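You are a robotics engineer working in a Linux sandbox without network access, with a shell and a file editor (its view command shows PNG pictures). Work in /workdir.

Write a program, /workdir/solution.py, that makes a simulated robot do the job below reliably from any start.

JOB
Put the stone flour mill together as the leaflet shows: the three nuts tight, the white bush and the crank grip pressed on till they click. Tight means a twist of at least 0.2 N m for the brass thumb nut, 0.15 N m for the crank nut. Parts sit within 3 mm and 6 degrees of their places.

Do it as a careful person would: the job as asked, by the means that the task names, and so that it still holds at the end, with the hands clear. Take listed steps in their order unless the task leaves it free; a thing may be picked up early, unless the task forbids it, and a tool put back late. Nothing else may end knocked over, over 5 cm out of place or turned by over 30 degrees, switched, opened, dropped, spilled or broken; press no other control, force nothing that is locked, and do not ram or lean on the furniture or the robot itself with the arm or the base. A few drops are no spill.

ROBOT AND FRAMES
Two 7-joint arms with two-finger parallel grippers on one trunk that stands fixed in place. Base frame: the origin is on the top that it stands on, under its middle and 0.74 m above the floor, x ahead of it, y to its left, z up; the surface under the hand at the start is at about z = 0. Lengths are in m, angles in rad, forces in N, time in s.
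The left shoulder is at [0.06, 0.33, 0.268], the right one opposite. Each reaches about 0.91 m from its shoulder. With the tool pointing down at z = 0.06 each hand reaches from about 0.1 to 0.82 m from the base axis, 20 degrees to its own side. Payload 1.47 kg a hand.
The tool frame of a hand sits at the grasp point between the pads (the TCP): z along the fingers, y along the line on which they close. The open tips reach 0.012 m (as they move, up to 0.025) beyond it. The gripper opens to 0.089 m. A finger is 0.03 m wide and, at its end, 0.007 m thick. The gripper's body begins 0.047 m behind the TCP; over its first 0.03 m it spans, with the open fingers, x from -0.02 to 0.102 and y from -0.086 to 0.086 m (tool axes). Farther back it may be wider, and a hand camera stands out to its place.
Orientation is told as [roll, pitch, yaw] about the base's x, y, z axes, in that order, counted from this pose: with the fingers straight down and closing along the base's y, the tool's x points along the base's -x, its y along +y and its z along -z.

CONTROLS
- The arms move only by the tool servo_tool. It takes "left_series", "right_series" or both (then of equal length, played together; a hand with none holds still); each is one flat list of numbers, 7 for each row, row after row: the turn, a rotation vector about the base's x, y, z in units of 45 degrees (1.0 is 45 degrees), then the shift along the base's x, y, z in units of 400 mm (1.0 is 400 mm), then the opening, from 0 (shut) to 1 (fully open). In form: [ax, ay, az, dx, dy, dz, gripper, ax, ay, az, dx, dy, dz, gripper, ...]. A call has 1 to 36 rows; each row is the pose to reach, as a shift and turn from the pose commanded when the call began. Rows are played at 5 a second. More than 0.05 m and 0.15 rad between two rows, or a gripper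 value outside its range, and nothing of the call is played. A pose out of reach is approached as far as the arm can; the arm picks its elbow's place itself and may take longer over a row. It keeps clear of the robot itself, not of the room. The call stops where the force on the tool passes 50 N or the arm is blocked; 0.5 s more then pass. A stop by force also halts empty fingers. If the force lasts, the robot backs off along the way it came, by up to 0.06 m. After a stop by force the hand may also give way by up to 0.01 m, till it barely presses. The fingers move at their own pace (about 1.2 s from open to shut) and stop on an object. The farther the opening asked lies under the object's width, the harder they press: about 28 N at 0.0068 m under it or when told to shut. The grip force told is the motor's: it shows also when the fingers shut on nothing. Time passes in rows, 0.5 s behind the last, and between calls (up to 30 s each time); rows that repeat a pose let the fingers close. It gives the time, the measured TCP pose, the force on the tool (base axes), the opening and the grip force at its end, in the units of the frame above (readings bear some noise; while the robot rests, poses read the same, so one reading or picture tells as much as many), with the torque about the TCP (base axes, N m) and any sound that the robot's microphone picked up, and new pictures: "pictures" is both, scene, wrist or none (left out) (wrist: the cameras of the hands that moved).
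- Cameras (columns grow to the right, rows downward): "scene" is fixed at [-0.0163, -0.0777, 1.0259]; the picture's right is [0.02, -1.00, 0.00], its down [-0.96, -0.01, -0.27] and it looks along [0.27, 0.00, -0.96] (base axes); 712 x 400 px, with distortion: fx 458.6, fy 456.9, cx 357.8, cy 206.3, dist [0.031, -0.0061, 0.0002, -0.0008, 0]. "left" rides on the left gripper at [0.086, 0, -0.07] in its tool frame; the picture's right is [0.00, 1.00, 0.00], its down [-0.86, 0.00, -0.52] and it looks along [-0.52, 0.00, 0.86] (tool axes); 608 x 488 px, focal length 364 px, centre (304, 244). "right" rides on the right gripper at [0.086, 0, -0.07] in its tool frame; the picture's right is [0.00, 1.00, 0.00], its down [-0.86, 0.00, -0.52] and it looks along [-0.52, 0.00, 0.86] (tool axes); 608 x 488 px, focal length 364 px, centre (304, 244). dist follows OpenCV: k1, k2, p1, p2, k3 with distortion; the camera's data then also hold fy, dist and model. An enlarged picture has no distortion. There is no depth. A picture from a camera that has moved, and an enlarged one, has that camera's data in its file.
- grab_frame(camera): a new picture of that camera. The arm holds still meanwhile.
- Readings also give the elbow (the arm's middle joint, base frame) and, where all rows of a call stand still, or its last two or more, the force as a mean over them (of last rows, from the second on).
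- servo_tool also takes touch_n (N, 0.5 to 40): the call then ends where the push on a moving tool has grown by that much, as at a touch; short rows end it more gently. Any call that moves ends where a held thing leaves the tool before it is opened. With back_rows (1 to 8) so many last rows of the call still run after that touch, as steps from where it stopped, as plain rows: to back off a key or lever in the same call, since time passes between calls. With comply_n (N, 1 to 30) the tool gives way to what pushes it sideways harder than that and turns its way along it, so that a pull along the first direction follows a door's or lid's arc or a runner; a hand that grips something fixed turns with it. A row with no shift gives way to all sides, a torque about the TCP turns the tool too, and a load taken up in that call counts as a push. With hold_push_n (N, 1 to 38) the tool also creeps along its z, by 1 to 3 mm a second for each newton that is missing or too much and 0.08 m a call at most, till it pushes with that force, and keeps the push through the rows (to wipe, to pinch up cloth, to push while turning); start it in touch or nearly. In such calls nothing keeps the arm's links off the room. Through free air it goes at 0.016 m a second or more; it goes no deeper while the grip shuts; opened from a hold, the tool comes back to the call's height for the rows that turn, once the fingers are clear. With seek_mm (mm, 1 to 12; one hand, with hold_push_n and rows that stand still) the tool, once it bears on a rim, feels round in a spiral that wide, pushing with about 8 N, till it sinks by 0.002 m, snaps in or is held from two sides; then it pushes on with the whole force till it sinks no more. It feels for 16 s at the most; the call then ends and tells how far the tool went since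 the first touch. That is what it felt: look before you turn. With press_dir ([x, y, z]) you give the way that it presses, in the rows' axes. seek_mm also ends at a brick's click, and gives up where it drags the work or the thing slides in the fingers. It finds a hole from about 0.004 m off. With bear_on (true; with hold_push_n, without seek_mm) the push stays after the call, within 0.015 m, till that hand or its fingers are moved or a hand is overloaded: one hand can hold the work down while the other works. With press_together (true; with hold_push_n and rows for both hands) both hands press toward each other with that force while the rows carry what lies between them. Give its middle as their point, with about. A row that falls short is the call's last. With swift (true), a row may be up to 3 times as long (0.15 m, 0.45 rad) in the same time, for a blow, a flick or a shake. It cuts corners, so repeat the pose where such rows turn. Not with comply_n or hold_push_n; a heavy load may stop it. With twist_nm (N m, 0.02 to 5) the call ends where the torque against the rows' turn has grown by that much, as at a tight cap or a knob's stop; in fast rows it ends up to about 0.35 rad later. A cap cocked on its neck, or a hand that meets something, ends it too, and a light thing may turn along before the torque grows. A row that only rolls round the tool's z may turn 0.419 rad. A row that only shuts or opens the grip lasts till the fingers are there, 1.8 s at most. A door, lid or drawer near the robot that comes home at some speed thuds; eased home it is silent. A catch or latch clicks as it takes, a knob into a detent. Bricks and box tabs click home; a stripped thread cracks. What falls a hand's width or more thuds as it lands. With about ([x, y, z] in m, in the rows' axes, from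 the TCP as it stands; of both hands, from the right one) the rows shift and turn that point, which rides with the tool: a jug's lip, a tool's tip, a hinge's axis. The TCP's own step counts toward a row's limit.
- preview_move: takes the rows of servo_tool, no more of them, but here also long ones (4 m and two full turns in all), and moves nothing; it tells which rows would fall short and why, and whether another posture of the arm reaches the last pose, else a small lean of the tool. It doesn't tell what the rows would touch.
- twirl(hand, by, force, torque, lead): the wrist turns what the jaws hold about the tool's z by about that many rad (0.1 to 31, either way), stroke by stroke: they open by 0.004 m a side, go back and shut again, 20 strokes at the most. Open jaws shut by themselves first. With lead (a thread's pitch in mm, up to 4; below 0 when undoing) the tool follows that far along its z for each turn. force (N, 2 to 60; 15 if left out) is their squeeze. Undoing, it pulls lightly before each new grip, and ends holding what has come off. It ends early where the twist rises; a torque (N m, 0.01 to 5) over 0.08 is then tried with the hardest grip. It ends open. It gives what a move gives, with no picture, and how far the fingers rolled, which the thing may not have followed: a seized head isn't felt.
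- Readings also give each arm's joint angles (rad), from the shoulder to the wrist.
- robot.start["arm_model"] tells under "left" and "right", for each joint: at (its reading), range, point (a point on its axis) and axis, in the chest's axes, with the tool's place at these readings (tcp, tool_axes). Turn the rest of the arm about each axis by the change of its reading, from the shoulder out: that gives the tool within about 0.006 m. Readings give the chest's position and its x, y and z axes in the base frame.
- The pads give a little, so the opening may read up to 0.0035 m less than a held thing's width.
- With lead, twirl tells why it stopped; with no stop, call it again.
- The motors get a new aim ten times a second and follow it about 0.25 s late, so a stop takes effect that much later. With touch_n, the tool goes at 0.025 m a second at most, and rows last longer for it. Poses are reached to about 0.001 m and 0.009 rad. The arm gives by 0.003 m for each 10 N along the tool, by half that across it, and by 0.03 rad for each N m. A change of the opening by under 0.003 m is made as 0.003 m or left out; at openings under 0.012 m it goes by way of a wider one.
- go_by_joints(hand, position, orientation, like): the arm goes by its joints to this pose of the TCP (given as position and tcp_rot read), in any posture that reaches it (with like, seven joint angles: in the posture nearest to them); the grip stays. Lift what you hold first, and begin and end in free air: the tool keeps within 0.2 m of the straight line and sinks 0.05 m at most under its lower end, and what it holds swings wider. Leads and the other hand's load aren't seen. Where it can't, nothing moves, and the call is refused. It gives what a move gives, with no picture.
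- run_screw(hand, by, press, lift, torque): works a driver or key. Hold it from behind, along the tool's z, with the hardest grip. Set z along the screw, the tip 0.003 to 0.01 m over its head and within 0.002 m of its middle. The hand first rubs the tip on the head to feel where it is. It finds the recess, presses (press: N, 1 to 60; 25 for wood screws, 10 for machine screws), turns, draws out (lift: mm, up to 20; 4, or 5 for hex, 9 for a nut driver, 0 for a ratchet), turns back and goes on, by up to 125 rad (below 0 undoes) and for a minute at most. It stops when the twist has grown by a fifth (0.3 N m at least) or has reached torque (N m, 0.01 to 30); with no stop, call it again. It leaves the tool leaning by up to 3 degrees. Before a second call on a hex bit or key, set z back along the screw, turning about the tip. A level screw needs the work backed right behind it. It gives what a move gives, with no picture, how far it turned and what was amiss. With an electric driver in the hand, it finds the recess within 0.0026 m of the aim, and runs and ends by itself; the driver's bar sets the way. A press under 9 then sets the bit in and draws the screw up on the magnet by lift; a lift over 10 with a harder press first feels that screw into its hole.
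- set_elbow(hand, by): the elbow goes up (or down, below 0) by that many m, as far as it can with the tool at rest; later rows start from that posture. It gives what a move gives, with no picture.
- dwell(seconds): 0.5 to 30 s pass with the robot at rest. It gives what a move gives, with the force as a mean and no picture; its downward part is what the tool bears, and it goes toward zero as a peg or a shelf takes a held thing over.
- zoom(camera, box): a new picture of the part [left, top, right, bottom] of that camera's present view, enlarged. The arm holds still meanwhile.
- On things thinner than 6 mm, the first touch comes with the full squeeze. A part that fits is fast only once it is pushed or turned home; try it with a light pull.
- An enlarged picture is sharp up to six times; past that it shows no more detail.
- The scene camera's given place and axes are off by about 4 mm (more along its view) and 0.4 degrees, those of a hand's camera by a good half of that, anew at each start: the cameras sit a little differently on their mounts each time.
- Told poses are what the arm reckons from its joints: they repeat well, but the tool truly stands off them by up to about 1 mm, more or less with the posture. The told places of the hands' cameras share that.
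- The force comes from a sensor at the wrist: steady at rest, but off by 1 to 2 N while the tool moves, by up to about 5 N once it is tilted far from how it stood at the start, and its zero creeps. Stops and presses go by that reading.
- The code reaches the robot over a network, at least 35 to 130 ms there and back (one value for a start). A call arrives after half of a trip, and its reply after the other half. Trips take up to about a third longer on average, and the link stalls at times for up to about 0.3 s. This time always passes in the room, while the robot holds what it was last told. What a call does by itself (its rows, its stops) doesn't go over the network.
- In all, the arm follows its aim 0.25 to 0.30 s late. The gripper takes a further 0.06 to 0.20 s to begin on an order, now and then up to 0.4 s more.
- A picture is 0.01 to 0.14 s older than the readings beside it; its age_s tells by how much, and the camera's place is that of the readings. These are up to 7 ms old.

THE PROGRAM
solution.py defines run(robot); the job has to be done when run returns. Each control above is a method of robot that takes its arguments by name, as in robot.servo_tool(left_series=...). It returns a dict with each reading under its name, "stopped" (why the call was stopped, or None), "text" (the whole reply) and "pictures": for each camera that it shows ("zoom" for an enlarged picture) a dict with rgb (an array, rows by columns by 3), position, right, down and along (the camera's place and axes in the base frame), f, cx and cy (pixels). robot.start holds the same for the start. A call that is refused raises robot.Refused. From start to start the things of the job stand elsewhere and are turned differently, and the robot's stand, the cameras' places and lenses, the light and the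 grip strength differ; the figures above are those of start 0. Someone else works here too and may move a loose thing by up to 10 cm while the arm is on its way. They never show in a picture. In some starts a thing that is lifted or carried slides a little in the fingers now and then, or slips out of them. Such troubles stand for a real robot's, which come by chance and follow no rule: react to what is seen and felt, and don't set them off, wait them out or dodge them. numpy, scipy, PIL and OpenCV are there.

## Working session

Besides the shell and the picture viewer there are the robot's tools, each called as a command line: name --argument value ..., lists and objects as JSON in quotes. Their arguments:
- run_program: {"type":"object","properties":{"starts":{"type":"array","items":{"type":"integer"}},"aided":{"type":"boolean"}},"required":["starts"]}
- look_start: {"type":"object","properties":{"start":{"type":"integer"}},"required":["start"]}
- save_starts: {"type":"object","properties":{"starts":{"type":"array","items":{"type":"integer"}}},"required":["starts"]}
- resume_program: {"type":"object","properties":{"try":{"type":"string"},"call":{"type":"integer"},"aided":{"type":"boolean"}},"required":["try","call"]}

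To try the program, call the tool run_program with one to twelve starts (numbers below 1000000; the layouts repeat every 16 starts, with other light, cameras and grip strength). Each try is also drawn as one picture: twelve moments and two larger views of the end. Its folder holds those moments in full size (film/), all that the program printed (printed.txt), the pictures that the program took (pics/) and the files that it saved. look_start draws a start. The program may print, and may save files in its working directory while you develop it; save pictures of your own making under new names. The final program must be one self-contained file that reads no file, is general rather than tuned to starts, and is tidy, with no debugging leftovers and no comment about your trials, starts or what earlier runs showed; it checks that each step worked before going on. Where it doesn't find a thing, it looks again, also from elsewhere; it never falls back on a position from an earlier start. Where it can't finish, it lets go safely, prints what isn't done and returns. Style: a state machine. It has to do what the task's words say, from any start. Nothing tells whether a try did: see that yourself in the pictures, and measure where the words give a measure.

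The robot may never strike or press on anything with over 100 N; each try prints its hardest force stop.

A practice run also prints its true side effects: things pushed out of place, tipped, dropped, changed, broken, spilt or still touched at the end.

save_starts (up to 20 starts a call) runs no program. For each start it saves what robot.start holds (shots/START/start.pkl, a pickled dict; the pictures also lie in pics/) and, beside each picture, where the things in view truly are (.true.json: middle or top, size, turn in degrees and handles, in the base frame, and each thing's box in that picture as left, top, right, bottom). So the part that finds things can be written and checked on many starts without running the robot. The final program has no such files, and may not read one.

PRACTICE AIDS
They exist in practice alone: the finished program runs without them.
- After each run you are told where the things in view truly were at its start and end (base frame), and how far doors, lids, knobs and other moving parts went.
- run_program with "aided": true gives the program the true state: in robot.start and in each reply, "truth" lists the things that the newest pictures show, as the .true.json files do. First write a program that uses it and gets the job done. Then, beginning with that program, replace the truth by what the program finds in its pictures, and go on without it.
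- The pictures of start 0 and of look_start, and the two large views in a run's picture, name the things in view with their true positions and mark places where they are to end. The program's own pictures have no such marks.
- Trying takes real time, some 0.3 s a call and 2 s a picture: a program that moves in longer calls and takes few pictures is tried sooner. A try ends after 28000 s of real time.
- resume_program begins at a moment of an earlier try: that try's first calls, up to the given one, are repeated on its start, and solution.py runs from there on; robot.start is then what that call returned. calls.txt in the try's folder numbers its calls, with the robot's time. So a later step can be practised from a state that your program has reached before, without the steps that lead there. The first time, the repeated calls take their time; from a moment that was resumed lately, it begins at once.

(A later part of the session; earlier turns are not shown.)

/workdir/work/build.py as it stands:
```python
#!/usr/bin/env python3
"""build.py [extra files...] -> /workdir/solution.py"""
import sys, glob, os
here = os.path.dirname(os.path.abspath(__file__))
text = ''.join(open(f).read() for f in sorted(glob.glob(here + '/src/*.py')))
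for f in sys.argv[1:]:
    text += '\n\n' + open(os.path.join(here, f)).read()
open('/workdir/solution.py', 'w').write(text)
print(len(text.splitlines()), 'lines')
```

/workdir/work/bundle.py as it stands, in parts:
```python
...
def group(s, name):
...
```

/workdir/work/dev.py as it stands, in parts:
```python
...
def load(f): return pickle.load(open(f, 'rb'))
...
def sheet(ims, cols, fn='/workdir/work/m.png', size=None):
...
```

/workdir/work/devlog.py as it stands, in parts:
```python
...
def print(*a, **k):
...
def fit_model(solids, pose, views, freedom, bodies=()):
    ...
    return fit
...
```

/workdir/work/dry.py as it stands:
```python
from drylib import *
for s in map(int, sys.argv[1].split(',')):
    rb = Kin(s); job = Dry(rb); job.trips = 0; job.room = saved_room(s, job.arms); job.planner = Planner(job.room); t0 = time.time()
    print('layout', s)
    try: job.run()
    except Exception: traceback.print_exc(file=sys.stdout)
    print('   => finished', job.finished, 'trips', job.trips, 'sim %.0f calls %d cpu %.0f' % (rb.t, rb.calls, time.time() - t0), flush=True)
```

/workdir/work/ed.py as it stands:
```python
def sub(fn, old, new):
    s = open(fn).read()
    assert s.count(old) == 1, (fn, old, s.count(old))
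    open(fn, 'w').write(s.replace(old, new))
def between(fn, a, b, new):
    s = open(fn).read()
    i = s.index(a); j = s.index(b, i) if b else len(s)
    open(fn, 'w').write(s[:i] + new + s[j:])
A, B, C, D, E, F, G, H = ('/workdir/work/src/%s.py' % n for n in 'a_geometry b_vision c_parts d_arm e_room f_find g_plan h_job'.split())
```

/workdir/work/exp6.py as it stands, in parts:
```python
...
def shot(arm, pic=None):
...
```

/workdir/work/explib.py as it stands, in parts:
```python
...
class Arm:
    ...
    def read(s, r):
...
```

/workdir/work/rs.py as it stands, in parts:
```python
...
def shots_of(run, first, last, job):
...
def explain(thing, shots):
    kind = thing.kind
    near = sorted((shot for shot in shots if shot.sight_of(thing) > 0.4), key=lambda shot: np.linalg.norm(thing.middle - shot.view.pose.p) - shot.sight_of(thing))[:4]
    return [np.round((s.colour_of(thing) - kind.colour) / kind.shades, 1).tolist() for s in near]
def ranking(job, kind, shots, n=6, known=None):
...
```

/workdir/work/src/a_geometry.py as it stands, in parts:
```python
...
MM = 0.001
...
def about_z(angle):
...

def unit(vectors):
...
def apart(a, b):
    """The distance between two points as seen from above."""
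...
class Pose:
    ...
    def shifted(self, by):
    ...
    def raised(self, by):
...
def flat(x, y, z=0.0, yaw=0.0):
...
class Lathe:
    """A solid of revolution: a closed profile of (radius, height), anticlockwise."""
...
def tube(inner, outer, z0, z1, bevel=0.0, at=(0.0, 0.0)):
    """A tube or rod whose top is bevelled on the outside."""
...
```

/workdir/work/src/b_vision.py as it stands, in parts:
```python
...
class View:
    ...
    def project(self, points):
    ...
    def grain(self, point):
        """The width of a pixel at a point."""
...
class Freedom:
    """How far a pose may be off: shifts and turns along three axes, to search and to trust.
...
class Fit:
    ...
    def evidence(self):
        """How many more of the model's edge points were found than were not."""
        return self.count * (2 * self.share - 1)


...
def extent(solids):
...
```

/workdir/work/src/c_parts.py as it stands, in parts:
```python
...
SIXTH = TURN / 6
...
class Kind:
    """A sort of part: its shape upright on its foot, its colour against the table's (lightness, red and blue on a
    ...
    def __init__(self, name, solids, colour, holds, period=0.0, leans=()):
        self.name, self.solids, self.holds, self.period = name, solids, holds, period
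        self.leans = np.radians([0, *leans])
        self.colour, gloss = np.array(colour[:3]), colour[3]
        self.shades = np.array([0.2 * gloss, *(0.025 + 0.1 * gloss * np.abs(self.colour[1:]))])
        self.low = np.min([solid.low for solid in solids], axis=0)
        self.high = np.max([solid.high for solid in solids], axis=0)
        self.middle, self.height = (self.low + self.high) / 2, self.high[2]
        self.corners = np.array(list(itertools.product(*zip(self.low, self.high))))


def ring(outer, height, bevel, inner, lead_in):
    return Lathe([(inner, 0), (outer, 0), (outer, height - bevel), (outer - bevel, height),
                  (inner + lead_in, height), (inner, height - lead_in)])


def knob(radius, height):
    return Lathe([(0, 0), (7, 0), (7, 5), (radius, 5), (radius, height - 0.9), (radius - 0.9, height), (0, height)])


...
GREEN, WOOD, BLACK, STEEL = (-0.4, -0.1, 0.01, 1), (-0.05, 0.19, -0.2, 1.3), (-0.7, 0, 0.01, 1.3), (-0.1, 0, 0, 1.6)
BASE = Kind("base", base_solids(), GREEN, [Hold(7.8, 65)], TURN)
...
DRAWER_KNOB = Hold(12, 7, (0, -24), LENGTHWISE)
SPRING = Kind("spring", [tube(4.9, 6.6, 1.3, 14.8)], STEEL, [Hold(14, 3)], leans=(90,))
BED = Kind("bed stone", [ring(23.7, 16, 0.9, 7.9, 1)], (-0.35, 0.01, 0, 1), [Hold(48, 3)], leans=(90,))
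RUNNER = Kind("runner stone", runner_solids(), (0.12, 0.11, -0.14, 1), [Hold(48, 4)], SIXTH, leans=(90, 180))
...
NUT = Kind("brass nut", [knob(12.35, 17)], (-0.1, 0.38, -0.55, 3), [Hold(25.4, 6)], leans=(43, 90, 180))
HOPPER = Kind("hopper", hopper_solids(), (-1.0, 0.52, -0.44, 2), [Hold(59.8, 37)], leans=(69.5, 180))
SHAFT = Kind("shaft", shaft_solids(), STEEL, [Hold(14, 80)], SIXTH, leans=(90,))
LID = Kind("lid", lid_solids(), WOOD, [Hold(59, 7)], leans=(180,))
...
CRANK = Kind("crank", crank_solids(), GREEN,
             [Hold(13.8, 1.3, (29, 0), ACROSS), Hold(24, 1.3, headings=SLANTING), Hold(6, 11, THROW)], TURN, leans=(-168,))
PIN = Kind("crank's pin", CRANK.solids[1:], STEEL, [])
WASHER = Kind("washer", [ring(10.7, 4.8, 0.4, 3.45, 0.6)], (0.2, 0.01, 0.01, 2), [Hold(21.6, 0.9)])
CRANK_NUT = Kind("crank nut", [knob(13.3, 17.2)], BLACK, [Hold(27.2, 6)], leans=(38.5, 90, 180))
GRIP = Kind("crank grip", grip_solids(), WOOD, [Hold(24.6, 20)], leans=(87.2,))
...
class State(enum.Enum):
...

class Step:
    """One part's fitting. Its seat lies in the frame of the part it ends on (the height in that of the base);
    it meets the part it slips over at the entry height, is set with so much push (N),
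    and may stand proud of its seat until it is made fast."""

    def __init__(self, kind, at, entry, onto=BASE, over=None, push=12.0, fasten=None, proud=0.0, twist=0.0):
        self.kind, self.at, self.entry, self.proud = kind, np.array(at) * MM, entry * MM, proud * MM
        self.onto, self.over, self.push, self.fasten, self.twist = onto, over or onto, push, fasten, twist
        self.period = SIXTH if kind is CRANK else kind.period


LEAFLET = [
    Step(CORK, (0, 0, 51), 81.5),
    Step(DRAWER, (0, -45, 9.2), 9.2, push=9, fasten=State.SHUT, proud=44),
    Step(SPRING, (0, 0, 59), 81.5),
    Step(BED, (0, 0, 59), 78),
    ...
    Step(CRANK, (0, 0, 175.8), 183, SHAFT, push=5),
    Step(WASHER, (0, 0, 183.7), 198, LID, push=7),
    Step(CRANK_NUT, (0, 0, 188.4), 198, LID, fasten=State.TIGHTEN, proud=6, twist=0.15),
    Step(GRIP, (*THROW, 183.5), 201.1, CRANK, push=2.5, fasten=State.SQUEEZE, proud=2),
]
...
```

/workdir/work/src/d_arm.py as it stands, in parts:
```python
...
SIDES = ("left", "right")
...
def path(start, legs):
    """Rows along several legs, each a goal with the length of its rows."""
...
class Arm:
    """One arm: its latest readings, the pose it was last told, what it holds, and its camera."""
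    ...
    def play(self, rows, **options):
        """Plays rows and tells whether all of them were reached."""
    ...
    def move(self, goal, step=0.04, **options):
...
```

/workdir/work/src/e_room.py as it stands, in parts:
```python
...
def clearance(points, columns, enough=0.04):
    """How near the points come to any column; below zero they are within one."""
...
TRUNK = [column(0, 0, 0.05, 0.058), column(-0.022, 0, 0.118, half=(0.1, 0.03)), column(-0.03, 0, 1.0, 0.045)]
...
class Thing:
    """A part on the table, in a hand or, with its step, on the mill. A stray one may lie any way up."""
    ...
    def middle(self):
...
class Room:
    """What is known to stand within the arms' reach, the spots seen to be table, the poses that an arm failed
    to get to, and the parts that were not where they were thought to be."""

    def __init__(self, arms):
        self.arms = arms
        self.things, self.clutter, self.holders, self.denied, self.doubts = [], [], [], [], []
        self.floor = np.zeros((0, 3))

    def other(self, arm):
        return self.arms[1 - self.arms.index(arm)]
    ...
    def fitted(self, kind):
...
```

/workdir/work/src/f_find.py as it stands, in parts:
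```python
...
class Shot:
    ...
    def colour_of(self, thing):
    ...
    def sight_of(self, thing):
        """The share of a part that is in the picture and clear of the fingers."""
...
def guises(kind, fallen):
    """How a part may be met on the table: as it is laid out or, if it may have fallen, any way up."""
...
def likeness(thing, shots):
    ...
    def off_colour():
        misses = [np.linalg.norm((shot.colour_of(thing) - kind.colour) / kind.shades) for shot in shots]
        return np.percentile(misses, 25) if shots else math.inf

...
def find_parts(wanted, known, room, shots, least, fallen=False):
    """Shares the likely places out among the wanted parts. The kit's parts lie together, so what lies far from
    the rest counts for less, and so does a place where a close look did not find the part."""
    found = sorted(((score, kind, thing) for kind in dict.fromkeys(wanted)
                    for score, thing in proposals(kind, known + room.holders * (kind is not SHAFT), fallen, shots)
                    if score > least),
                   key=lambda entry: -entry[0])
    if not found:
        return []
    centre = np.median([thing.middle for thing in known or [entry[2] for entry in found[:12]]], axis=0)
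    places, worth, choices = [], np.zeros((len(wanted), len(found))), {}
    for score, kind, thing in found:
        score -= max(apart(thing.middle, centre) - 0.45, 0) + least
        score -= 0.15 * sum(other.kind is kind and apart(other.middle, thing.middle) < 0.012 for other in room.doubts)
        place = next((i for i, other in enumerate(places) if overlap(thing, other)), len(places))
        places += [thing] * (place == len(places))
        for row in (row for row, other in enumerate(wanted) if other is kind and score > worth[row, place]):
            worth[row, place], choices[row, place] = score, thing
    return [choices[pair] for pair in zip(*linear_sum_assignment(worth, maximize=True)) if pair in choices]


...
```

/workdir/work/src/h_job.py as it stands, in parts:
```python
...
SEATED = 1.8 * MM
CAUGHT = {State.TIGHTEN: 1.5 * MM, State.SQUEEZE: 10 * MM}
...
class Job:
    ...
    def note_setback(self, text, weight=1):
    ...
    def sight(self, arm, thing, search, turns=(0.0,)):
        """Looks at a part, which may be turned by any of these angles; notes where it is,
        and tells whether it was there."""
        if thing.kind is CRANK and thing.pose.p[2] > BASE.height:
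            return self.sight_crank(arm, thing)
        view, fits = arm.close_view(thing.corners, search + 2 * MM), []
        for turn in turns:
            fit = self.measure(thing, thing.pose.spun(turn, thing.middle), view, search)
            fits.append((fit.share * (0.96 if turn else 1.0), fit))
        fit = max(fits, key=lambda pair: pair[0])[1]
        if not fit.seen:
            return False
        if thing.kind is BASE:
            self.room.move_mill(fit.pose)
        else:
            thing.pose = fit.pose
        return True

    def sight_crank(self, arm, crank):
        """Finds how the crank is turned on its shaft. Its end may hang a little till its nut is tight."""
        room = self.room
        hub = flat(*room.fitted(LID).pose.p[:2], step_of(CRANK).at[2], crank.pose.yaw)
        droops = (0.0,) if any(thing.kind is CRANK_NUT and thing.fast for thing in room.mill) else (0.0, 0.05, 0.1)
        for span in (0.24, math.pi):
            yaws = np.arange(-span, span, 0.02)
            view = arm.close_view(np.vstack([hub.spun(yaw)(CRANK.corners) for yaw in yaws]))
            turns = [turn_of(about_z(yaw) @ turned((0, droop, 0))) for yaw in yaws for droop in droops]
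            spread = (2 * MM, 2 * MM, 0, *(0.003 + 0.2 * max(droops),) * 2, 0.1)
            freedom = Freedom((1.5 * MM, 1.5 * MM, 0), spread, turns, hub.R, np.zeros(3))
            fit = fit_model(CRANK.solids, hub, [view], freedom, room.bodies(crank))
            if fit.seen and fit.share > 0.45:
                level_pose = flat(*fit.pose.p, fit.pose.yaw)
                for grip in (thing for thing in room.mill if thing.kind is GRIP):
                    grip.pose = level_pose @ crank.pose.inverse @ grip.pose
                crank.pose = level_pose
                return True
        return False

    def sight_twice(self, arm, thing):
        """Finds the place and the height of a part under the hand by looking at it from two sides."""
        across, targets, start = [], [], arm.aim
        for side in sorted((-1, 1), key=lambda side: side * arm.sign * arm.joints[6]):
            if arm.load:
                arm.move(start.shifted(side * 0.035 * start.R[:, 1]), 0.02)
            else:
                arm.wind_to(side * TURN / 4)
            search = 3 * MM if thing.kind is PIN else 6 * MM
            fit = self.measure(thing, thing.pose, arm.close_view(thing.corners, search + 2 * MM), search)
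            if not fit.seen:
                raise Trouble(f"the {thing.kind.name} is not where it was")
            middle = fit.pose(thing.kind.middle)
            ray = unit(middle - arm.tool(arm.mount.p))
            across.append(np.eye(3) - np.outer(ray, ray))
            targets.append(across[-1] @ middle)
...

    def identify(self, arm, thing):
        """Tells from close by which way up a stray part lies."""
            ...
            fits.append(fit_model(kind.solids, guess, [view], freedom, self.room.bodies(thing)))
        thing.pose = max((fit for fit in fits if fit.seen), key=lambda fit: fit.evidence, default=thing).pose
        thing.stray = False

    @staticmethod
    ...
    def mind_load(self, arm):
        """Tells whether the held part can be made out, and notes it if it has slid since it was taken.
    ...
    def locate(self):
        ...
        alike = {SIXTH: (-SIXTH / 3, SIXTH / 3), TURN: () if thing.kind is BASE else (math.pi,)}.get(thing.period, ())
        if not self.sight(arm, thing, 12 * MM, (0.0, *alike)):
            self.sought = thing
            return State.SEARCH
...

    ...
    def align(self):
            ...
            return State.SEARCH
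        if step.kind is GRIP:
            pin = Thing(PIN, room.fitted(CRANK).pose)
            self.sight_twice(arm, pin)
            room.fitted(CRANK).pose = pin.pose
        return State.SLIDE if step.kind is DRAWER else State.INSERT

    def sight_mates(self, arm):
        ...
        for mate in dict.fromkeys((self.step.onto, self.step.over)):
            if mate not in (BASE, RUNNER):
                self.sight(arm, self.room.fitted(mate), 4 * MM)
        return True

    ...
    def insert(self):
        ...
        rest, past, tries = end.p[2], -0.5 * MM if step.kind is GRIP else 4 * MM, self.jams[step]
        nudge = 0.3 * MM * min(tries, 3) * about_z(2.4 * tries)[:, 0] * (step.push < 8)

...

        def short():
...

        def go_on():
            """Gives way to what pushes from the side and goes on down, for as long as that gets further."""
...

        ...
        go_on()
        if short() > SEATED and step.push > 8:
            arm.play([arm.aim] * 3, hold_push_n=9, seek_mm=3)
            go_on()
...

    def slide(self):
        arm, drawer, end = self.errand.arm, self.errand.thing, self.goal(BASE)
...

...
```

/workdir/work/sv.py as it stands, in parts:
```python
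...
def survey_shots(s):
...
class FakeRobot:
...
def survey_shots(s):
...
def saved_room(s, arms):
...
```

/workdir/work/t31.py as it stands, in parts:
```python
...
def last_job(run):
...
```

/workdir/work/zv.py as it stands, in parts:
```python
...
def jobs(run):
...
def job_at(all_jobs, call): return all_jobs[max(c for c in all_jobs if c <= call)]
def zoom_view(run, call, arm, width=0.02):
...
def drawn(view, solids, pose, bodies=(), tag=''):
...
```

```bash
cd /workdir/work; cat > t43.py <<'EOF'
from t42 import *
C = pickle.load(open('/tmp/spring.pkl', 'rb'))
need = dict(zip(range(72, 96), [-.1,-1.2,.3,-1.4,.2,-1.1,-.4,-1.5,-1.5,-.4,-2.2,-.5,None,-1.4,-.5,-.5,-.7,-1.9,-.1,-.1,.1,-.6,-.3,None]))
def xs(solids):
    out = []
    for run, v0, v1, tool in C:
        guess = flat(*tool.p[:2]); x = lambda f: ((f.pose.p - guess.p) @ tool.R / MM)[0]
        fs = [fit_model(solids, guess, [v], Freedom((s * MM, s * MM, 0), (5 * MM, 5 * MM, 0, 0, 0, 0))) for v, s in ((v0, 4), (v1, 3))]
        out.append([x(fs[0]), x(fs[1]), fs[0].share, fs[1].share])
    return np.array(out)
ref = xs(SPRING.solids); ok = [i for i, c in enumerate(C) if need[int(c[0][-2:])] is not None and c[0][-2:] not in ('77', '82', '93')]
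truth = np.array([ref[i, 1] - need[int(C[i][0][-2:])] + 0.2 for i in ok])
for name, solids in (('now', SPRING.solids), ('0,16', [tube(4.9, 6.6, 0, 16)]), ('1.3,16', [tube(4.9, 6.6, 1.3, 16)]), ('2.2,16', [tube(4.9, 6.6, 2.2, 16)]), ('2.4,15.8', [tube(4.9, 6.6, 2.4, 15.8)]),
                     ('round', [Lathe([(4.9, 2), (6.6, 2), (6.6, 15), (5.7, 15.9), (4.9, 15)])]), ('wide', [tube(4.6, 6.8, 2.0, 15.5)])):
    r = xs(solids); e = r[ok, :2] - truth[:, None]
    print('%-9s' % name, 'err hover %.2f+-%.2f grasp %.2f+-%.2f both %.2f+-%.2f' % (e[:, 0].mean(), e[:, 0].std(), e[:, 1].mean(), e[:, 1].std(), e.mean(), e.mean(1).std()), 'share', r[ok, 2:].mean(0).round(2))
EOF
python3 t43.py
```

```text
now       err hover -0.68+-0.68 grasp -0.83+-0.64 both -0.75+-0.60 share [0.8  0.82]
0,16      err hover 0.04+-0.70 grasp 0.01+-0.76 both 0.02+-0.63 share [0.71 0.7 ]
1.3,16    err hover 0.02+-0.77 grasp 0.33+-0.76 both 0.17+-0.63 share [0.76 0.73]
2.2,16    err hover 0.20+-0.60 grasp 0.04+-0.74 both 0.12+-0.57 share [0.79 0.78]
2.4,15.8  err hover -0.02+-0.61 grasp -0.06+-0.63 both -0.04+-0.54 share [0.79 0.8 ]
round     err hover -0.39+-0.67 grasp -0.22+-0.51 both -0.31+-0.48 share [0.82 0.79]
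wide      err hover -0.36+-0.86 grasp -0.20+-0.76 both -0.28+-0.70 share [0.71 0.75]
```

```bash
cd /workdir/work; python3 - <<'EOF'
from ed import *
sub(C, """    return Lathe([(0, 0), (7, 0), (7, 5), (radius, 5), (radius, height - 0.9), (radius - 0.9, height), (0, height)])""",
"""    return Lathe([(3.1, 0.8), (3.9, 0), (6.2, 0), (7, 0.8), (7, 5), (radius - 0.9, 5), (radius, 5.9), (radius, height - 0.9),
                  (radius - 0.9, height), (0, height), (0, 13), (3.1, 13)])""")
sub(C, """[tube(4.9, 6.6, 1.3, 14.8)]""", """[Lathe([(4.9, 0), (6.6, 1.3), (6.6, 14.8), (4.9, 14.8)])]""")
EOF
python3 build.py devlog.py; cat > t45.py <<'EOF'
from zv import *
run = '037_start85'; J = jobs(run); job = job_at(J, 296); arm = job.arms[0]
zooms = [int(x.split()[0]) for x in open('/workdir/runs/%s/calls.txt' % run) if x.strip().endswith('zoom')]
zs = [z for z in zooms if 288 < z < 301]; print(zs); ims = []
for z in zs:
    view, tool = zoom_view(run, z, arm, 0.04); kind = NUT
    for guise in guises(kind, True):
        turns = [(0, 0, yaw) for yaw in np.arange(0, guise.period or 0.01, 2 * MM / extent(kind.solids)[1])]
        fr = Freedom((10 * MM, 10 * MM, 0), (5 * MM, 5 * MM, 0, 0, 0, 0.1 * bool(guise.period)), turns)
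        f = fit_model(kind.solids, guise.pose.shifted((0.2092, -0.091, 0)), [view], fr)
        print(z, '%.0f %.2f %d %.0f' % (math.degrees(guise.pose.lean), f.share, f.count, f.evidence))
        if guise.pose.lean > 3: u = view.project(f.pose(kind.middle)).astype(int); r = int(0.02 / view.grain(f.pose.p)); ims.append(drawn(view, kind.solids, f.pose)[max(u[1] - r, 0):u[1] + r, max(u[0] - r, 0):u[0] + r])
sheet(ims, 3, size=(500, 500))
EOF
python3 t45.py
```

```text
2648 lines
[295, 296, 299]
295 0 0.85 370 262
295 43 0.65 359 109
295 90 0.46 421 -35
295 180 0.67 655 217
296 0 0.88 370 282
296 43 0.68 347 123
296 90 0.49 420 -8
296 180 0.68 654 238
299 0 0.74 356 168
299 43 0.58 307 47
299 90 0.61 355 75
299 180 0.86 634 454
```

View /workdir/work/m.png

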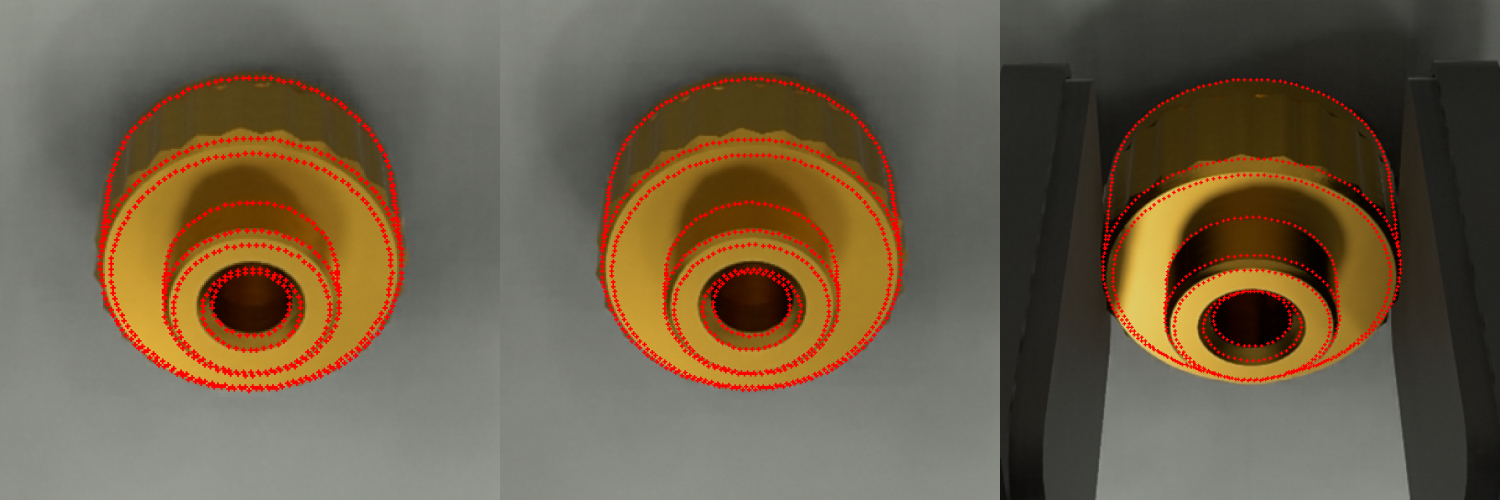

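```bash
cd /workdir/work; cat > t46.py <<'EOF'
from zv import *
run = '037_start85'; J = jobs(run); job = job_at(J, 296); arm = job.arms[0]
views = [zoom_view(run, z, arm, 0.04)[0] for z in (295, 299)]
def model(p):
    bore, lead, c, st, under, fc = p; radius, height = 12.35, 17
    return [Lathe([(bore, lead - bore), (lead, 0), (st - c, 0), (st, c), (st, under), (radius - fc, under), (radius, under + fc), (radius, height - 0.9), (radius - 0.9, height), (0, height), (0, 13), (bore, 13)])]
def score(p):
    g = guises(NUT, True)[-1].pose.shifted((0.2092, -0.091, 0))
    return [fit_model(model(p), g, [v], Freedom((5 * MM, 5 * MM, 0), (5 * MM, 5 * MM, 0, 0, 0, 0))).share for v in views]
p = np.array([3.2, 4.15, 0.5, 7, 5, 0.6]); s = sum(score(p))
for step in (0.3, 0.15, 0.15):
    for i in range(6):
        for d in (-step, step):
            q = p.copy(); q[i] += d; t = sum(score(q))
            if t > s: p, s = q, t
print(p, score(p))
EOF
python3 t46.py
```

```text
[3.35 4.3  0.65 7.15 4.7  0.45] [0.8505917159763313, 0.9260355029585798]
```

```bash
cd /workdir/work; python3 - <<'EOF'
import glob,re,collections,numpy as np
S=collections.defaultdict(list)
for f in glob.glob('/workdir/runs/03[4-7]_start*/log.txt'):
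    L=open(f).read().split('\n')
    for i,l in enumerate(L):
        if l.startswith('GRASP'):
            fits=[]; k=i-1
            while not L[k].startswith('LOCATE'):
                m=re.match(r'    fit \d+ (.*?) +d .* share (\S+)',L[k])
                if m: fits.append((float(m.group(2)),m.group(1)))
                k-=1
            if fits: S[fits[0][1]].append((max(fits[:3] if len(fits)<=3 else fits[:2])[0], f.split('/')[3]))
for k,v in S.items():
    v.sort(); print('%-13s'%k,len(v),[ '%.2f %s'%(a,b[1:3]+':'+b[9:]) for a,b in v[:4]],'median %.2f'%v[len(v)//2][0])
EOF
cat reg.py | head -50
```

```text
hopper        39 ['0.50 36:0', '0.54 35:80', '0.62 37:94', '0.63 37:93'] median 0.74
cork pad      28 ['0.49 35:80', '0.56 37:86', '0.61 35:74', '0.62 35:72'] median 0.69
brass nut     90 ['0.36 37:85', '0.37 37:85', '0.65 36:14', '0.67 37:86'] median 0.83
lid           31 ['0.43 37:93', '0.57 35:77', '0.65 37:86', '0.66 35:80'] median 0.76
drawer        37 ['0.58 35:82', '0.59 36:5', '0.59 37:86', '0.61 35:80'] median 0.78
spring        49 ['0.57 36:2', '0.65 36:13', '0.67 35:79', '0.71 36:0'] median 0.81
bed stone     34 ['0.61 36:4', '0.66 35:80', '0.67 35:79', '0.67 37:89'] median 0.75
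runner stone  38 ['0.56 35:80', '0.63 35:74', '0.64 35:76', '0.64 35:80'] median 0.73
pillar        74 ['0.56 35:77', '0.56 37:91', '0.63 37:91', '0.65 35:79'] median 0.80
casing        42 ['0.52 35:73', '0.53 37:86', '0.55 35:82', '0.57 35:79'] median 0.66
bridge        30 ['0.65 35:80', '0.67 35:77', '0.70 35:76', '0.70 37:93'] median 0.76
crank nut     39 ['0.46 36:10', '0.57 37:92', '0.58 36:10', '0.59 37:92'] median 0.70
shaft         28 ['0.60 35:80', '0.68 36:0', '0.74 35:75', '0.74 35:79'] median 0.79
bush          34 ['0.35 36:8', '0.74 36:9', '0.75 35:80', '0.76 35:74'] median 0.88
crank         37 ['0.48 35:79', '0.70 35:80', '0.74 37:86', '0.75 37:92'] median 0.82
washer        26 ['0.71 35:73', '0.74 37:92', '0.76 35:74', '0.78 35:82'] median 0.86
crank grip    44 ['0.54 35:74', '0.55 37:92', '0.56 35:74', '0.56 37:92'] median 0.68
base          9 ['0.80 35:75', '0.85 35:75', '0.86 37:91', '0.88 35:75'] median 0.88
from sv import *
import sys
for s in map(int, sys.argv[1].split(',')):
    t0 = time.process_time(); shots = survey_shots(s); rb = FakeRobot(s); room = Room([Arm(rb, side) for side in SIDES])
    room.add(find_parts(room.missing, room.things, room, shots, 1.0), shots); n = len(room.missing)
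    room.add(find_parts(room.missing, room.things, room, shots, 0.7), shots)
    ref = saved_room(s, room.arms).things
    bad = [(t.kind.name, round(d * 1000, 1)) for t in room.things for d in [min(apart(t.middle, r.middle) for r in ref if r.kind is t.kind)] if d > 0.004]
    print(s, 'second pass', n, 'missing', [k.name for k in room.missing], 'bad', bad, 'cpu %.0f' % (time.process_time() - t0), flush=True)
```

```bash
cd /workdir/work; cat > t47.py <<'EOF'
from sv import *
import collections
R = collections.defaultdict(list)
for s in range(16):
    shots = survey_shots(s); rb = FakeRobot(s); arms = [Arm(rb, side) for side in SIDES]
    room = saved_room(s, arms)
    for t in room.things:
        k = globals()[next(n for n, v in globals().items() if isinstance(v, Kind) and v.name == t.kind.name)]
        if np.hypot(*k.colour[1:]) < 0.09: continue
        near = sorted((shot for shot in shots if shot.sight_of(t) > 0.4), key=lambda shot: np.linalg.norm(t.middle - shot.view.pose.p) - shot.sight_of(t))[:4]
        u = unit(k.colour[1:]); d = np.array([sh.colour_of(t) - k.colour for sh in near])
        R[k.name].append(np.median(np.column_stack([d[:, 0], d[:, 1:] @ u, d[:, 1:] @ (-u[1], u[0])]), 0))
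for n, v in R.items():
    v = np.array(v); print('%-13s' % n, 'mean', v.mean(0).round(3), 'sd', v.std(0).round(3), 'max across %.3f' % np.abs(v[:, 2]).max())
EOF
python3 t47.py; cat > t48.py <<'EOF'
from t31 import *
run = '037_start85'; job = last_job(run)
import re
nums = [int(os.path.basename(f).split('_')[0]) for f in glob.glob('/workdir/runs/%s/pics/*_left.json' % run) + glob.glob('/workdir/runs/%s/pics/*_right.json' % run)]
print(sorted(nums))
EOF
python3 t48.py; ./lg 037_start85 316 530 150 | grep -E "errand|SURVEY|brass nut:" 
```

```text
brass nut     mean [-0.099  0.019 -0.005] sd [0.211 0.119 0.009] max across 0.028
base          mean [ 0.064 -0.014 -0.   ] sd [0.072 0.011 0.002] max across 0.003
cork pad      mean [-0.003 -0.001  0.004] sd [0.021 0.003 0.003] max across 0.008
crank grip    mean [ 0.031  0.02  -0.005] sd [0.031 0.007 0.001] max across 0.006
runner stone  mean [-0.019 -0.002  0.004] sd [0.071 0.004 0.001] max across 0.006
bridge        mean [-0.087  0.012 -0.002] sd [0.093 0.019 0.001] max across 0.004
lid           mean [ 0.122  0.003 -0.003] sd [0.032 0.012 0.002] max across 0.005
crank         mean [-0.045 -0.001 -0.002] sd [0.075 0.014 0.002] max across 0.005
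hopper        mean [-0.121  0.004 -0.003] sd [0.066 0.041 0.005] max across 0.012
drawer        mean [-0.164 -0.007  0.001] sd [0.074 0.012 0.001] max across 0.004
[0, 0, 5, 7, 10, 12, 15, 17, 19, 22, 26, 29, 31, 33, 36, 38, 41, 43, 298, 300, 303, 305, 307, 309, 311, 313, 317, 320, 322, 324, 326, 328, 330, 332, 361, 363, 365, 367, 369, 371, 373, 376, 379, 381, 383, 385, 387, 389, 391, 393, 481, 483, 485, 487, 489, 492, 494, 496, 500, 502, 504, 506, 508, 510, 512, 514]
 errand brass nut right from [ 315.48 -412.06 8.5 ] to SEAT ease 1.16 w 25.4 lean 0.00 q7 1.0 0.9
brass nut: in place
brass nut: tight
 errand brass nut left from [185.71 573.19 8.5 ] to SEAT ease 0.89 w 25.4 lean 0.00 q7 2.0 1.3
 errand brass nut left from [188.4 575.34 12.35] to [424. -88. 0.] ease 0.51 w 25.4 lean 0.60 q7 0.6 2.5
 errand brass nut left from [185.47 574.35 12.35] to [568. 24. 0.] ease 0.53 w 25.4 lean 0.60 q7 0.6 -2.5
 errand brass nut left from [184.5 574.54 12.35] to [568. 24. 0.] ease 0.53 w 25.4 lean 0.60 q7 0.6 -2.5
 errand brass nut left from [185.58 574.52 12.35] to [584. 200. 0.] ease 0.42 w 25.4 lean 0.60 q7 0.6 2.5
 errand brass nut left from [185.93 575.33 12.35] to [424. -88. 0.] ease 0.51 w 25.4 lean 0.60 q7 0.6 2.5
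 errand brass nut left from [185.53 575.39 12.35] to [424. -88. 0.] ease 0.51 w 25.4 lean 0.60 q7 0.6 2.5
 errand brass nut left from [186.03 573.52 12.35] to [424. -88. 0.] ease 0.51 w 25.4 lean 0.60 q7 0.6 2.5
brass nut: the brass nut is not where it was
SURVEY [call 427 t 773 real 1179]
 errand brass nut left from [181.93 573.6 10.99] to [268.12 252.08 4.77] ease 0.62 w 25.4 lean 0.60 q7 0.6 0.3
 errand brass nut left from [182.18 573.95 10.99] to [264. 248. 0.] ease 0.18 w 25.4 lean 0.60 q7 0.6 2.3
brass nut: could not look at a part from close by: the left hand did not get there
 errand brass nut left from [182.18 573.95 10.99] to [264. 248. 0.] ease 0.08 w 25.4 lean 0.50 q7 -2.3 -0.4
brass nut: could not look at a part from close by: the left hand did not get there
 errand brass nut left from [182.18 573.95 10.99] to [196.31 291.53 4.77] ease 0.51 w 17.0 lean 0.40 q7 0.4 -0.2
 errand brass nut left from [185.26 578.3 10.99] to [226.5 249.85 4.77] ease 0.22 w 25.4 lean 0.20 q7 1.7 0.1
 errand brass nut right from [232.14 247.69 10.99] to [232. 248. 0.] ease 0.72 w 25.4 lean 0.30 q7 1.2 -2.3
 errand brass nut right from [236.9 244.86 8.5 ] to SEAT ease 0.42 w 25.4 lean 0.00 q7 0.7 0.7
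brass nut: in place
brass nut: could not turn a nut tight: the brass nut is not where it was
```

```bash
cd /workdir/work; cat > p9.py <<'EOF'
from ed import *
sub(C, """    return Lathe([(3.1, 0.8), (3.9, 0), (6.2, 0), (7, 0.8), (7, 5), (radius - 0.9, 5), (radius, 5.9), (radius, height - 0.9),
                  (radius - 0.9, height), (0, height), (0, 13), (3.1, 13)])""",
"""    return Lathe([(3.3, 1), (4.3, 0), (6.5, 0), (7.1, 0.6), (7.1, 4.8), (radius - 0.5, 4.8), (radius, 5.3),
                  (radius, height - 0.9), (radius - 0.9, height), (0, height), (0, 13), (3.3, 13)])""")
sub(C, """        self.colour, gloss = np.array(colour[:3]), colour[3]
        self.shades = np.array([0.2 * gloss, *(0.025 + 0.1 * gloss * np.abs(self.colour[1:]))])
""", """        self.colour, self.gloss = np.array(colour[:3]), colour[3]
""")
sub(C, """        self.corners = np.array(list(itertools.product(*zip(self.low, self.high))))
""", """        self.corners = np.array(list(itertools.product(*zip(self.low, self.high))))

    def unlike(self, colour):
        \"\"\"How far a colour is from the part's own. Gloss changes the strength of a hue, but hardly its sort.\"\"\"
        lighter, redder, bluer = colour - self.colour
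        strength, sort = math.hypot(*self.colour[1:]), math.atan2(self.colour[2], self.colour[1])
        shades = (0.025 + 0.1 * self.gloss * strength, 0.022 + 0.015 * strength, 0.2 * self.gloss)
        return np.linalg.norm(about_z(-sort) @ (redder, bluer, lighter) / shades)
""")
sub(F, """np.linalg.norm((shot.colour_of(thing) - kind.colour) / kind.shades) for shot in shots""", """kind.unlike(shot.colour_of(thing)) for shot in shots""")
sub(B, '''        """How many more of the model's edge points were found than were not."""
        return self.count * (2 * self.share - 1)''', '''        """How many more of the model's edge points were found than a wrong model finds."""
        return self.count * (self.share - 0.4)''')
sub(C, """PIN = Kind("crank's pin", CRANK.solids[1:], STEEL, [])
""", """PIN = Kind("crank's pin", CRANK.solids[-1:], STEEL, [])
TIP = Kind("shaft's tip", SHAFT.solids[-1:], STEEL, [])
""")
between(C, 'class Step:', 'LEAFLET = [', '''class Step:
    """One part's fitting. Its seat lies in the frame of the part it ends on (the height in that of the base);
    it meets the part it slips over, or a peg on that, at the entry height, is set with so much push (N),
    and may stand proud of its seat until it is made fast."""

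    def __init__(self, kind, at, entry, onto=BASE, over=None, peg=None, push=12.0, fasten=None, proud=0.0, twist=0.0):
        self.kind, self.at, self.entry, self.proud = kind, np.array(at) * MM, entry * MM, proud * MM
        self.onto, self.over, self.peg = onto, over or onto, peg
        self.push, self.fasten, self.twist = push, fasten, twist
        self.period = SIXTH if kind is CRANK else kind.period
        self.firm = push > 8


''')
sub(C, "Step(SPRING, (0, 0, 59), 81.5),", "Step(SPRING, (0, 0, 59), 81.5, push=8.5),")
sub(C, "Step(WASHER, (0, 0, 183.7), 198, LID, push=7),", "Step(WASHER, (0, 0, 183.7), 198, SHAFT, peg=TIP, push=7),")
sub(C, "Step(CRANK_NUT, (0, 0, 188.4), 198, LID, fasten", "Step(CRANK_NUT, (0, 0, 188.4), 198, SHAFT, peg=TIP, push=9, fasten")
sub(C, "201.1, CRANK, push=2.5", "201.1, CRANK, peg=PIN, push=2.5")
sub(H, """        if step.kind is GRIP:
            pin = Thing(PIN, room.fitted(CRANK).pose)
            self.sight_twice(arm, pin)
            room.fitted(CRANK).pose = pin.pose
""", """        if step.peg:
            peg = Thing(step.peg, room.fitted(step.over).pose)
            self.sight_twice(arm, peg)
            room.fitted(step.over).pose = peg.pose
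""")
sub(H, "            if mate not in (BASE, RUNNER):\n", "            if mate not in (BASE, RUNNER) and self.step.peg is not TIP:\n")
sub(H, "search = 3 * MM if thing.kind is PIN else 6 * MM", "search = 3.5 * MM if thing.kind in (PIN, TIP) else 6 * MM")
sub(H, "* (step.push < 8)", "* (not step.firm)")
between(H, "        go_on()\n        if short() > SEATED and step.push > 8:", "    def slide(self):", '''        held = arm.in_hand
        if short() > SEATED:
            go_on()
            if short() > SEATED and step.firm:
                arm.play([arm.aim] * 3, hold_push_n=9, seek_mm=3)
                go_on()
            self.mind_load(arm)
        reached = arm.load.pose
        down = short() <= SEATED or reached.p[2] < step.entry - CAUGHT.get(step.fasten, math.inf)
        if down and apart(reached.p, end.p) < 3 * MM and reached.lean < 0.15:
            return State.CHECK
        self.jams[step] += 1
        self.note_setback(f"it stuck {np.linalg.norm(reached.p - end.p) / MM:.0f} mm from its seat")
        arm.move(arm.aim.raised(self.over_mill - reached.p[2]), 0.01)
        return State.ALIGN if self.jams[step] % 3 and arm.in_hand is held else State.RECOVER

''')
# strays
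sub(H, """        if not fit.seen:
            return False
        if thing.kind is BASE:""", """        if not fit.seen or (thing.stray and fit.share < 0.45):
            return False
        thing.stray = False
        if thing.kind is BASE:""")
sub(H, """default=thing).pose
        thing.stray = False
""", """default=thing).pose
""")
sub(E, """    \"\"\"What is known to stand within the arms' reach, the spots seen to be table, the poses that an arm failed
    to get to, and the parts that were not where they were thought to be.\"\"\"""", """    \"\"\"What is known to stand within the arms' reach, the clutter that was there from the start, the spots seen to be
    table, the poses that an arm failed to get to, and the parts that were not where they were thought to be.\"\"\"""")
sub(E, "self.things, self.clutter, self.holders, self.denied, self.doubts = [], [], [], [], []", "self.things, self.clutter, self.foreign, self.holders, self.denied, self.doubts = [], [], [], [], [], []")
sub(F, """    the rest counts for less, and so does a place where a close look did not find the part.""", """    the rest counts for less; so do a place where a close look did not find the part, and one that something else
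    has always taken up.""")
sub(F, """        place = next((i for i""", """        score -= 0.3 * (clearance(thing.middle[None], room.foreign or TRUNK) < 0)
        place = next((i for i""")
open(F, 'a').write("    room.foreign = room.foreign or room.clutter\n")
EOF
python3 p9.py; grep -n "stray" src/*.py
```

```text
src/e_room.py:91:    """A part on the table, in a hand or, with its step, on the mill. A stray one may lie any way up."""
src/e_room.py:96:    stray: bool = False
src/f_find.py:183:            thing.stray = fallen and thing.kind not in (BASE, HOLDER)
src/h_job.py:124:        if not fit.seen or (thing.stray and fit.share < 0.45):
src/h_job.py:126:        thing.stray = False
src/h_job.py:172:        """Tells from close by which way up a stray part lies."""
src/h_job.py:306:        if thing.stray:
src/h_job.py:339:        thing.pose, thing.stray = settled(thing.kind, goal), self.setbacks[self.step] > 0
```

```bash
cd /workdir/work; python3 - <<'EOF'
from ed import *
sub(H, """        if not fit.seen or (thing.stray and fit.share < 0.45):
            return False
        thing.stray = False
""", """        if not fit.seen:
            return False
""")
sub(H, '''"""Tells from close by which way up a stray part lies."""''', '''"""Finds from close by which way up a stray part lies, and tells whether it is that part at all."""''')
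sub(H, """        thing.pose = max((fit for fit in fits if fit.seen), key=lambda fit: fit.evidence, default=thing).pose
""", """        fit = max(fits, key=lambda fit: fit.evidence if fit.seen else -math.inf)
        thing.pose, thing.stray = fit.pose, False
        return fit.seen and fit.share > 0.43
""")
sub(H, """        if thing.stray:
            self.identify(arm, thing)
        alike""", """        alike""")
sub(H, """        if not self.sight(arm, thing, 12 * MM, (0.0, *alike)):
""", """        if (thing.stray and not self.identify(arm, thing)) or not self.sight(arm, thing, 12 * MM, (0.0, *alike)):
""")
sub(H, "hub = flat(*room.fitted(LID).pose.p[:2]", "hub = flat(*room.fitted(SHAFT).pose.p[:2]")
EOF
python3 - <<'EOF'
import glob,re,collections
C=collections.defaultdict(collections.Counter)
for f in glob.glob('/workdir/runs/03[57]_start*/log.txt'):
    L=open(f).read().split('\n'); kind=None
    for i,l in enumerate(L):
        m=re.match(r'  errand (.*) (left|right) from',l)
        if m: kind=m.group(1)
        if l.startswith('INSERT'):
            j=next(k for k in range(i,len(L)) if L[k].startswith('    at ') or k==len(L)-1)
            n=sum(x.startswith('    --') for x in L[i:j]); stuck=any('stuck' in x for x in L[i:j]); seek=any('SEEK' in x for x in L[i:j])
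            C[kind]['stuck' if stuck else 'seek' if seek else 'go_on' if n>1 else 'smooth']+=1
for k,v in C.items(): print(k,dict(v))
EOF
```

```text
cork pad {'seek': 6, 'smooth': 12, 'go_on': 6, 'stuck': 3}
spring {'smooth': 14, 'stuck': 2, 'seek': 8, 'go_on': 2}
bed stone {'smooth': 23}
runner stone {'smooth': 16, 'seek': 6, 'go_on': 1}
pillar {'go_on': 45, 'seek': 1}
casing {'go_on': 23}
bridge {'go_on': 1, 'smooth': 21, 'seek': 1}
brass nut {'smooth': 43, 'go_on': 1, 'seek': 2}
hopper {'smooth': 20, 'go_on': 1}
shaft {'go_on': 5, 'smooth': 15, 'seek': 1}
lid {'smooth': 20}
bush {'smooth': 19, 'go_on': 1}
crank {'smooth': 20, 'stuck': 1}
washer {'smooth': 19, 'stuck': 5}
crank nut {'smooth': 19, 'go_on': 1}
crank grip {'smooth': 11, 'stuck': 13, 'go_on': 7}
```

```bash
cd /workdir/work; python3 build.py devlog.py; sed -i 's/np.round((s.colour_of(thing) - kind.colour) \/ kind.shades, 1).tolist()/round(kind.unlike(s.colour_of(thing)), 1)/' rs.py; (python3 reg.py 0,1,2,3,4,5,6,7 > /tmp/r1 2>&1 & python3 reg.py 8,9,10,11,12,13,14,15 > /tmp/r2 2>&1; wait); cat /tmp/r1 /tmp/r2 | cut -c1-200; timeout 400 python3 dry.py 0,5 2>&1 | tail -5 | cut -c1-250
```

```text
2664 lines
0 second pass 0 missing [] bad [] cpu 14
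1 second pass 2 missing [] bad [] cpu 15
2 second pass 1 missing [] bad [] cpu 15
3 second pass 0 missing [] bad [] cpu 14
4 second pass 2 missing [] bad [] cpu 17
5 second pass 1 missing [] bad [] cpu 15
6 second pass 1 missing [] bad [] cpu 16
7 second pass 0 missing [] bad [('cork pad', 4.4), ('runner stone', 4.1), ('washer', 4.7), ('crank grip', 4.3)] cpu 15
8 second pass 0 missing [] bad [] cpu 14
9 second pass 1 missing [] bad [] cpu 15
10 second pass 0 missing [] bad [] cpu 15
11 second pass 0 missing [] bad [] cpu 15
12 second pass 0 missing [] bad [] cpu 15
13 second pass 0 missing [] bad [] cpu 14
14 second pass 1 missing [] bad [] cpu 15
15 second pass 0 missing [] bad [] cpu 13
   brass nut: brass nut right from [ 0.19 -0.22] to (array([ 0.2 , -0.15]), 30) ease 1.11 w 25 lean 0.40 cpu 0
   lid: lid right from [ 0.12 -0.22] to (array([ 0.17, -0.09]), -60) ease 1.15 w 59 lean 0.60 cpu 0
   crank grip: crank grip left from [0.34 0.21] to (array([0.33, 0.22]), -59) ease 1.16 w 38 lean 0.00 cpu 1
   crank grip: crank grip right from [0.34 0.2 ] to (array([0.34, 0.2 ]), 150) ease 0.82 w 25 lean 0.60 cpu 0
   => finished True trips 26 sim 630 calls 380 cpu 16
```

```bash
cd /workdir/work; cat > t48.py <<'EOF'
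from t31 import *
run = '037_start85'; job = last_job(run); shots = shots_of(run, 298, 332, job); print(len(shots))
known = [t for t in job.room.things if t.kind is not NUT]
ranking(job, NUT, shots, 6, known)
for run, a, b, kind in (('036_start9', 473, 505, HOPPER), ('036_start12', 152, 185, HOPPER)):
    job = last_job(run); shots = shots_of(run, a, b, job); print(run, len(shots)); ranking(job, kind, shots, 3)
EOF
python3 t48.py 2>&1 | tail -20
```

```text
16
  1.38 brass nut [ 316. -413.    8.] lean 0 [np.float64(0.4), np.float64(2.1), np.float64(1.6), np.float64(0.4)]
  1.28 brass nut [210. -91.   9.] lean 0 [np.float64(1.5), np.float64(0.4), np.float64(1.3), np.float64(0.7)]
  1.09 brass nut [209. -91.   9.] lean 180 [np.float64(1.4), np.float64(0.3), np.float64(1.3), np.float64(0.7)]
  1.09 brass nut [ 313. -415.   11.] lean 43 [np.float64(0.3), np.float64(2.2), np.float64(1.7), np.float64(0.4)]
  1.02 brass nut [209. -88.  12.] lean 90 [np.float64(1.4), np.float64(0.4), np.float64(1.4), np.float64(0.7)]
  0.99 brass nut [209. -92.  11.] lean 43 [np.float64(1.6), np.float64(0.4), np.float64(1.4), np.float64(0.6)]
036_start9 16
  0.97 hopper [369. 147.  25.] lean 70 [np.float64(1.2), np.float64(1.2), np.float64(1.2), np.float64(1.4)]
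  0.71 hopper [359. 146.  25.] lean 69 [np.float64(1.2), np.float64(1.3), np.float64(1.2), np.float64(1.5)]
  0.69 hopper [360. 150.  28.] lean 0 [np.float64(1.1), np.float64(1.2), np.float64(1.2), np.float64(1.6)]
036_start12 15
  0.48 hopper [525. -34.  25.] lean 70 [np.float64(1.4), np.float64(1.4), np.float64(1.6), np.float64(1.0)]
  0.45 hopper [526. -33.  28.] lean 180 [np.float64(1.3), np.float64(1.2), np.float64(1.5), np.float64(0.6)]
  0.39 hopper [523. -29.  28.] lean 0 [np.float64(1.3), np.float64(1.3), np.float64(1.9), np.float64(1.3)]
```

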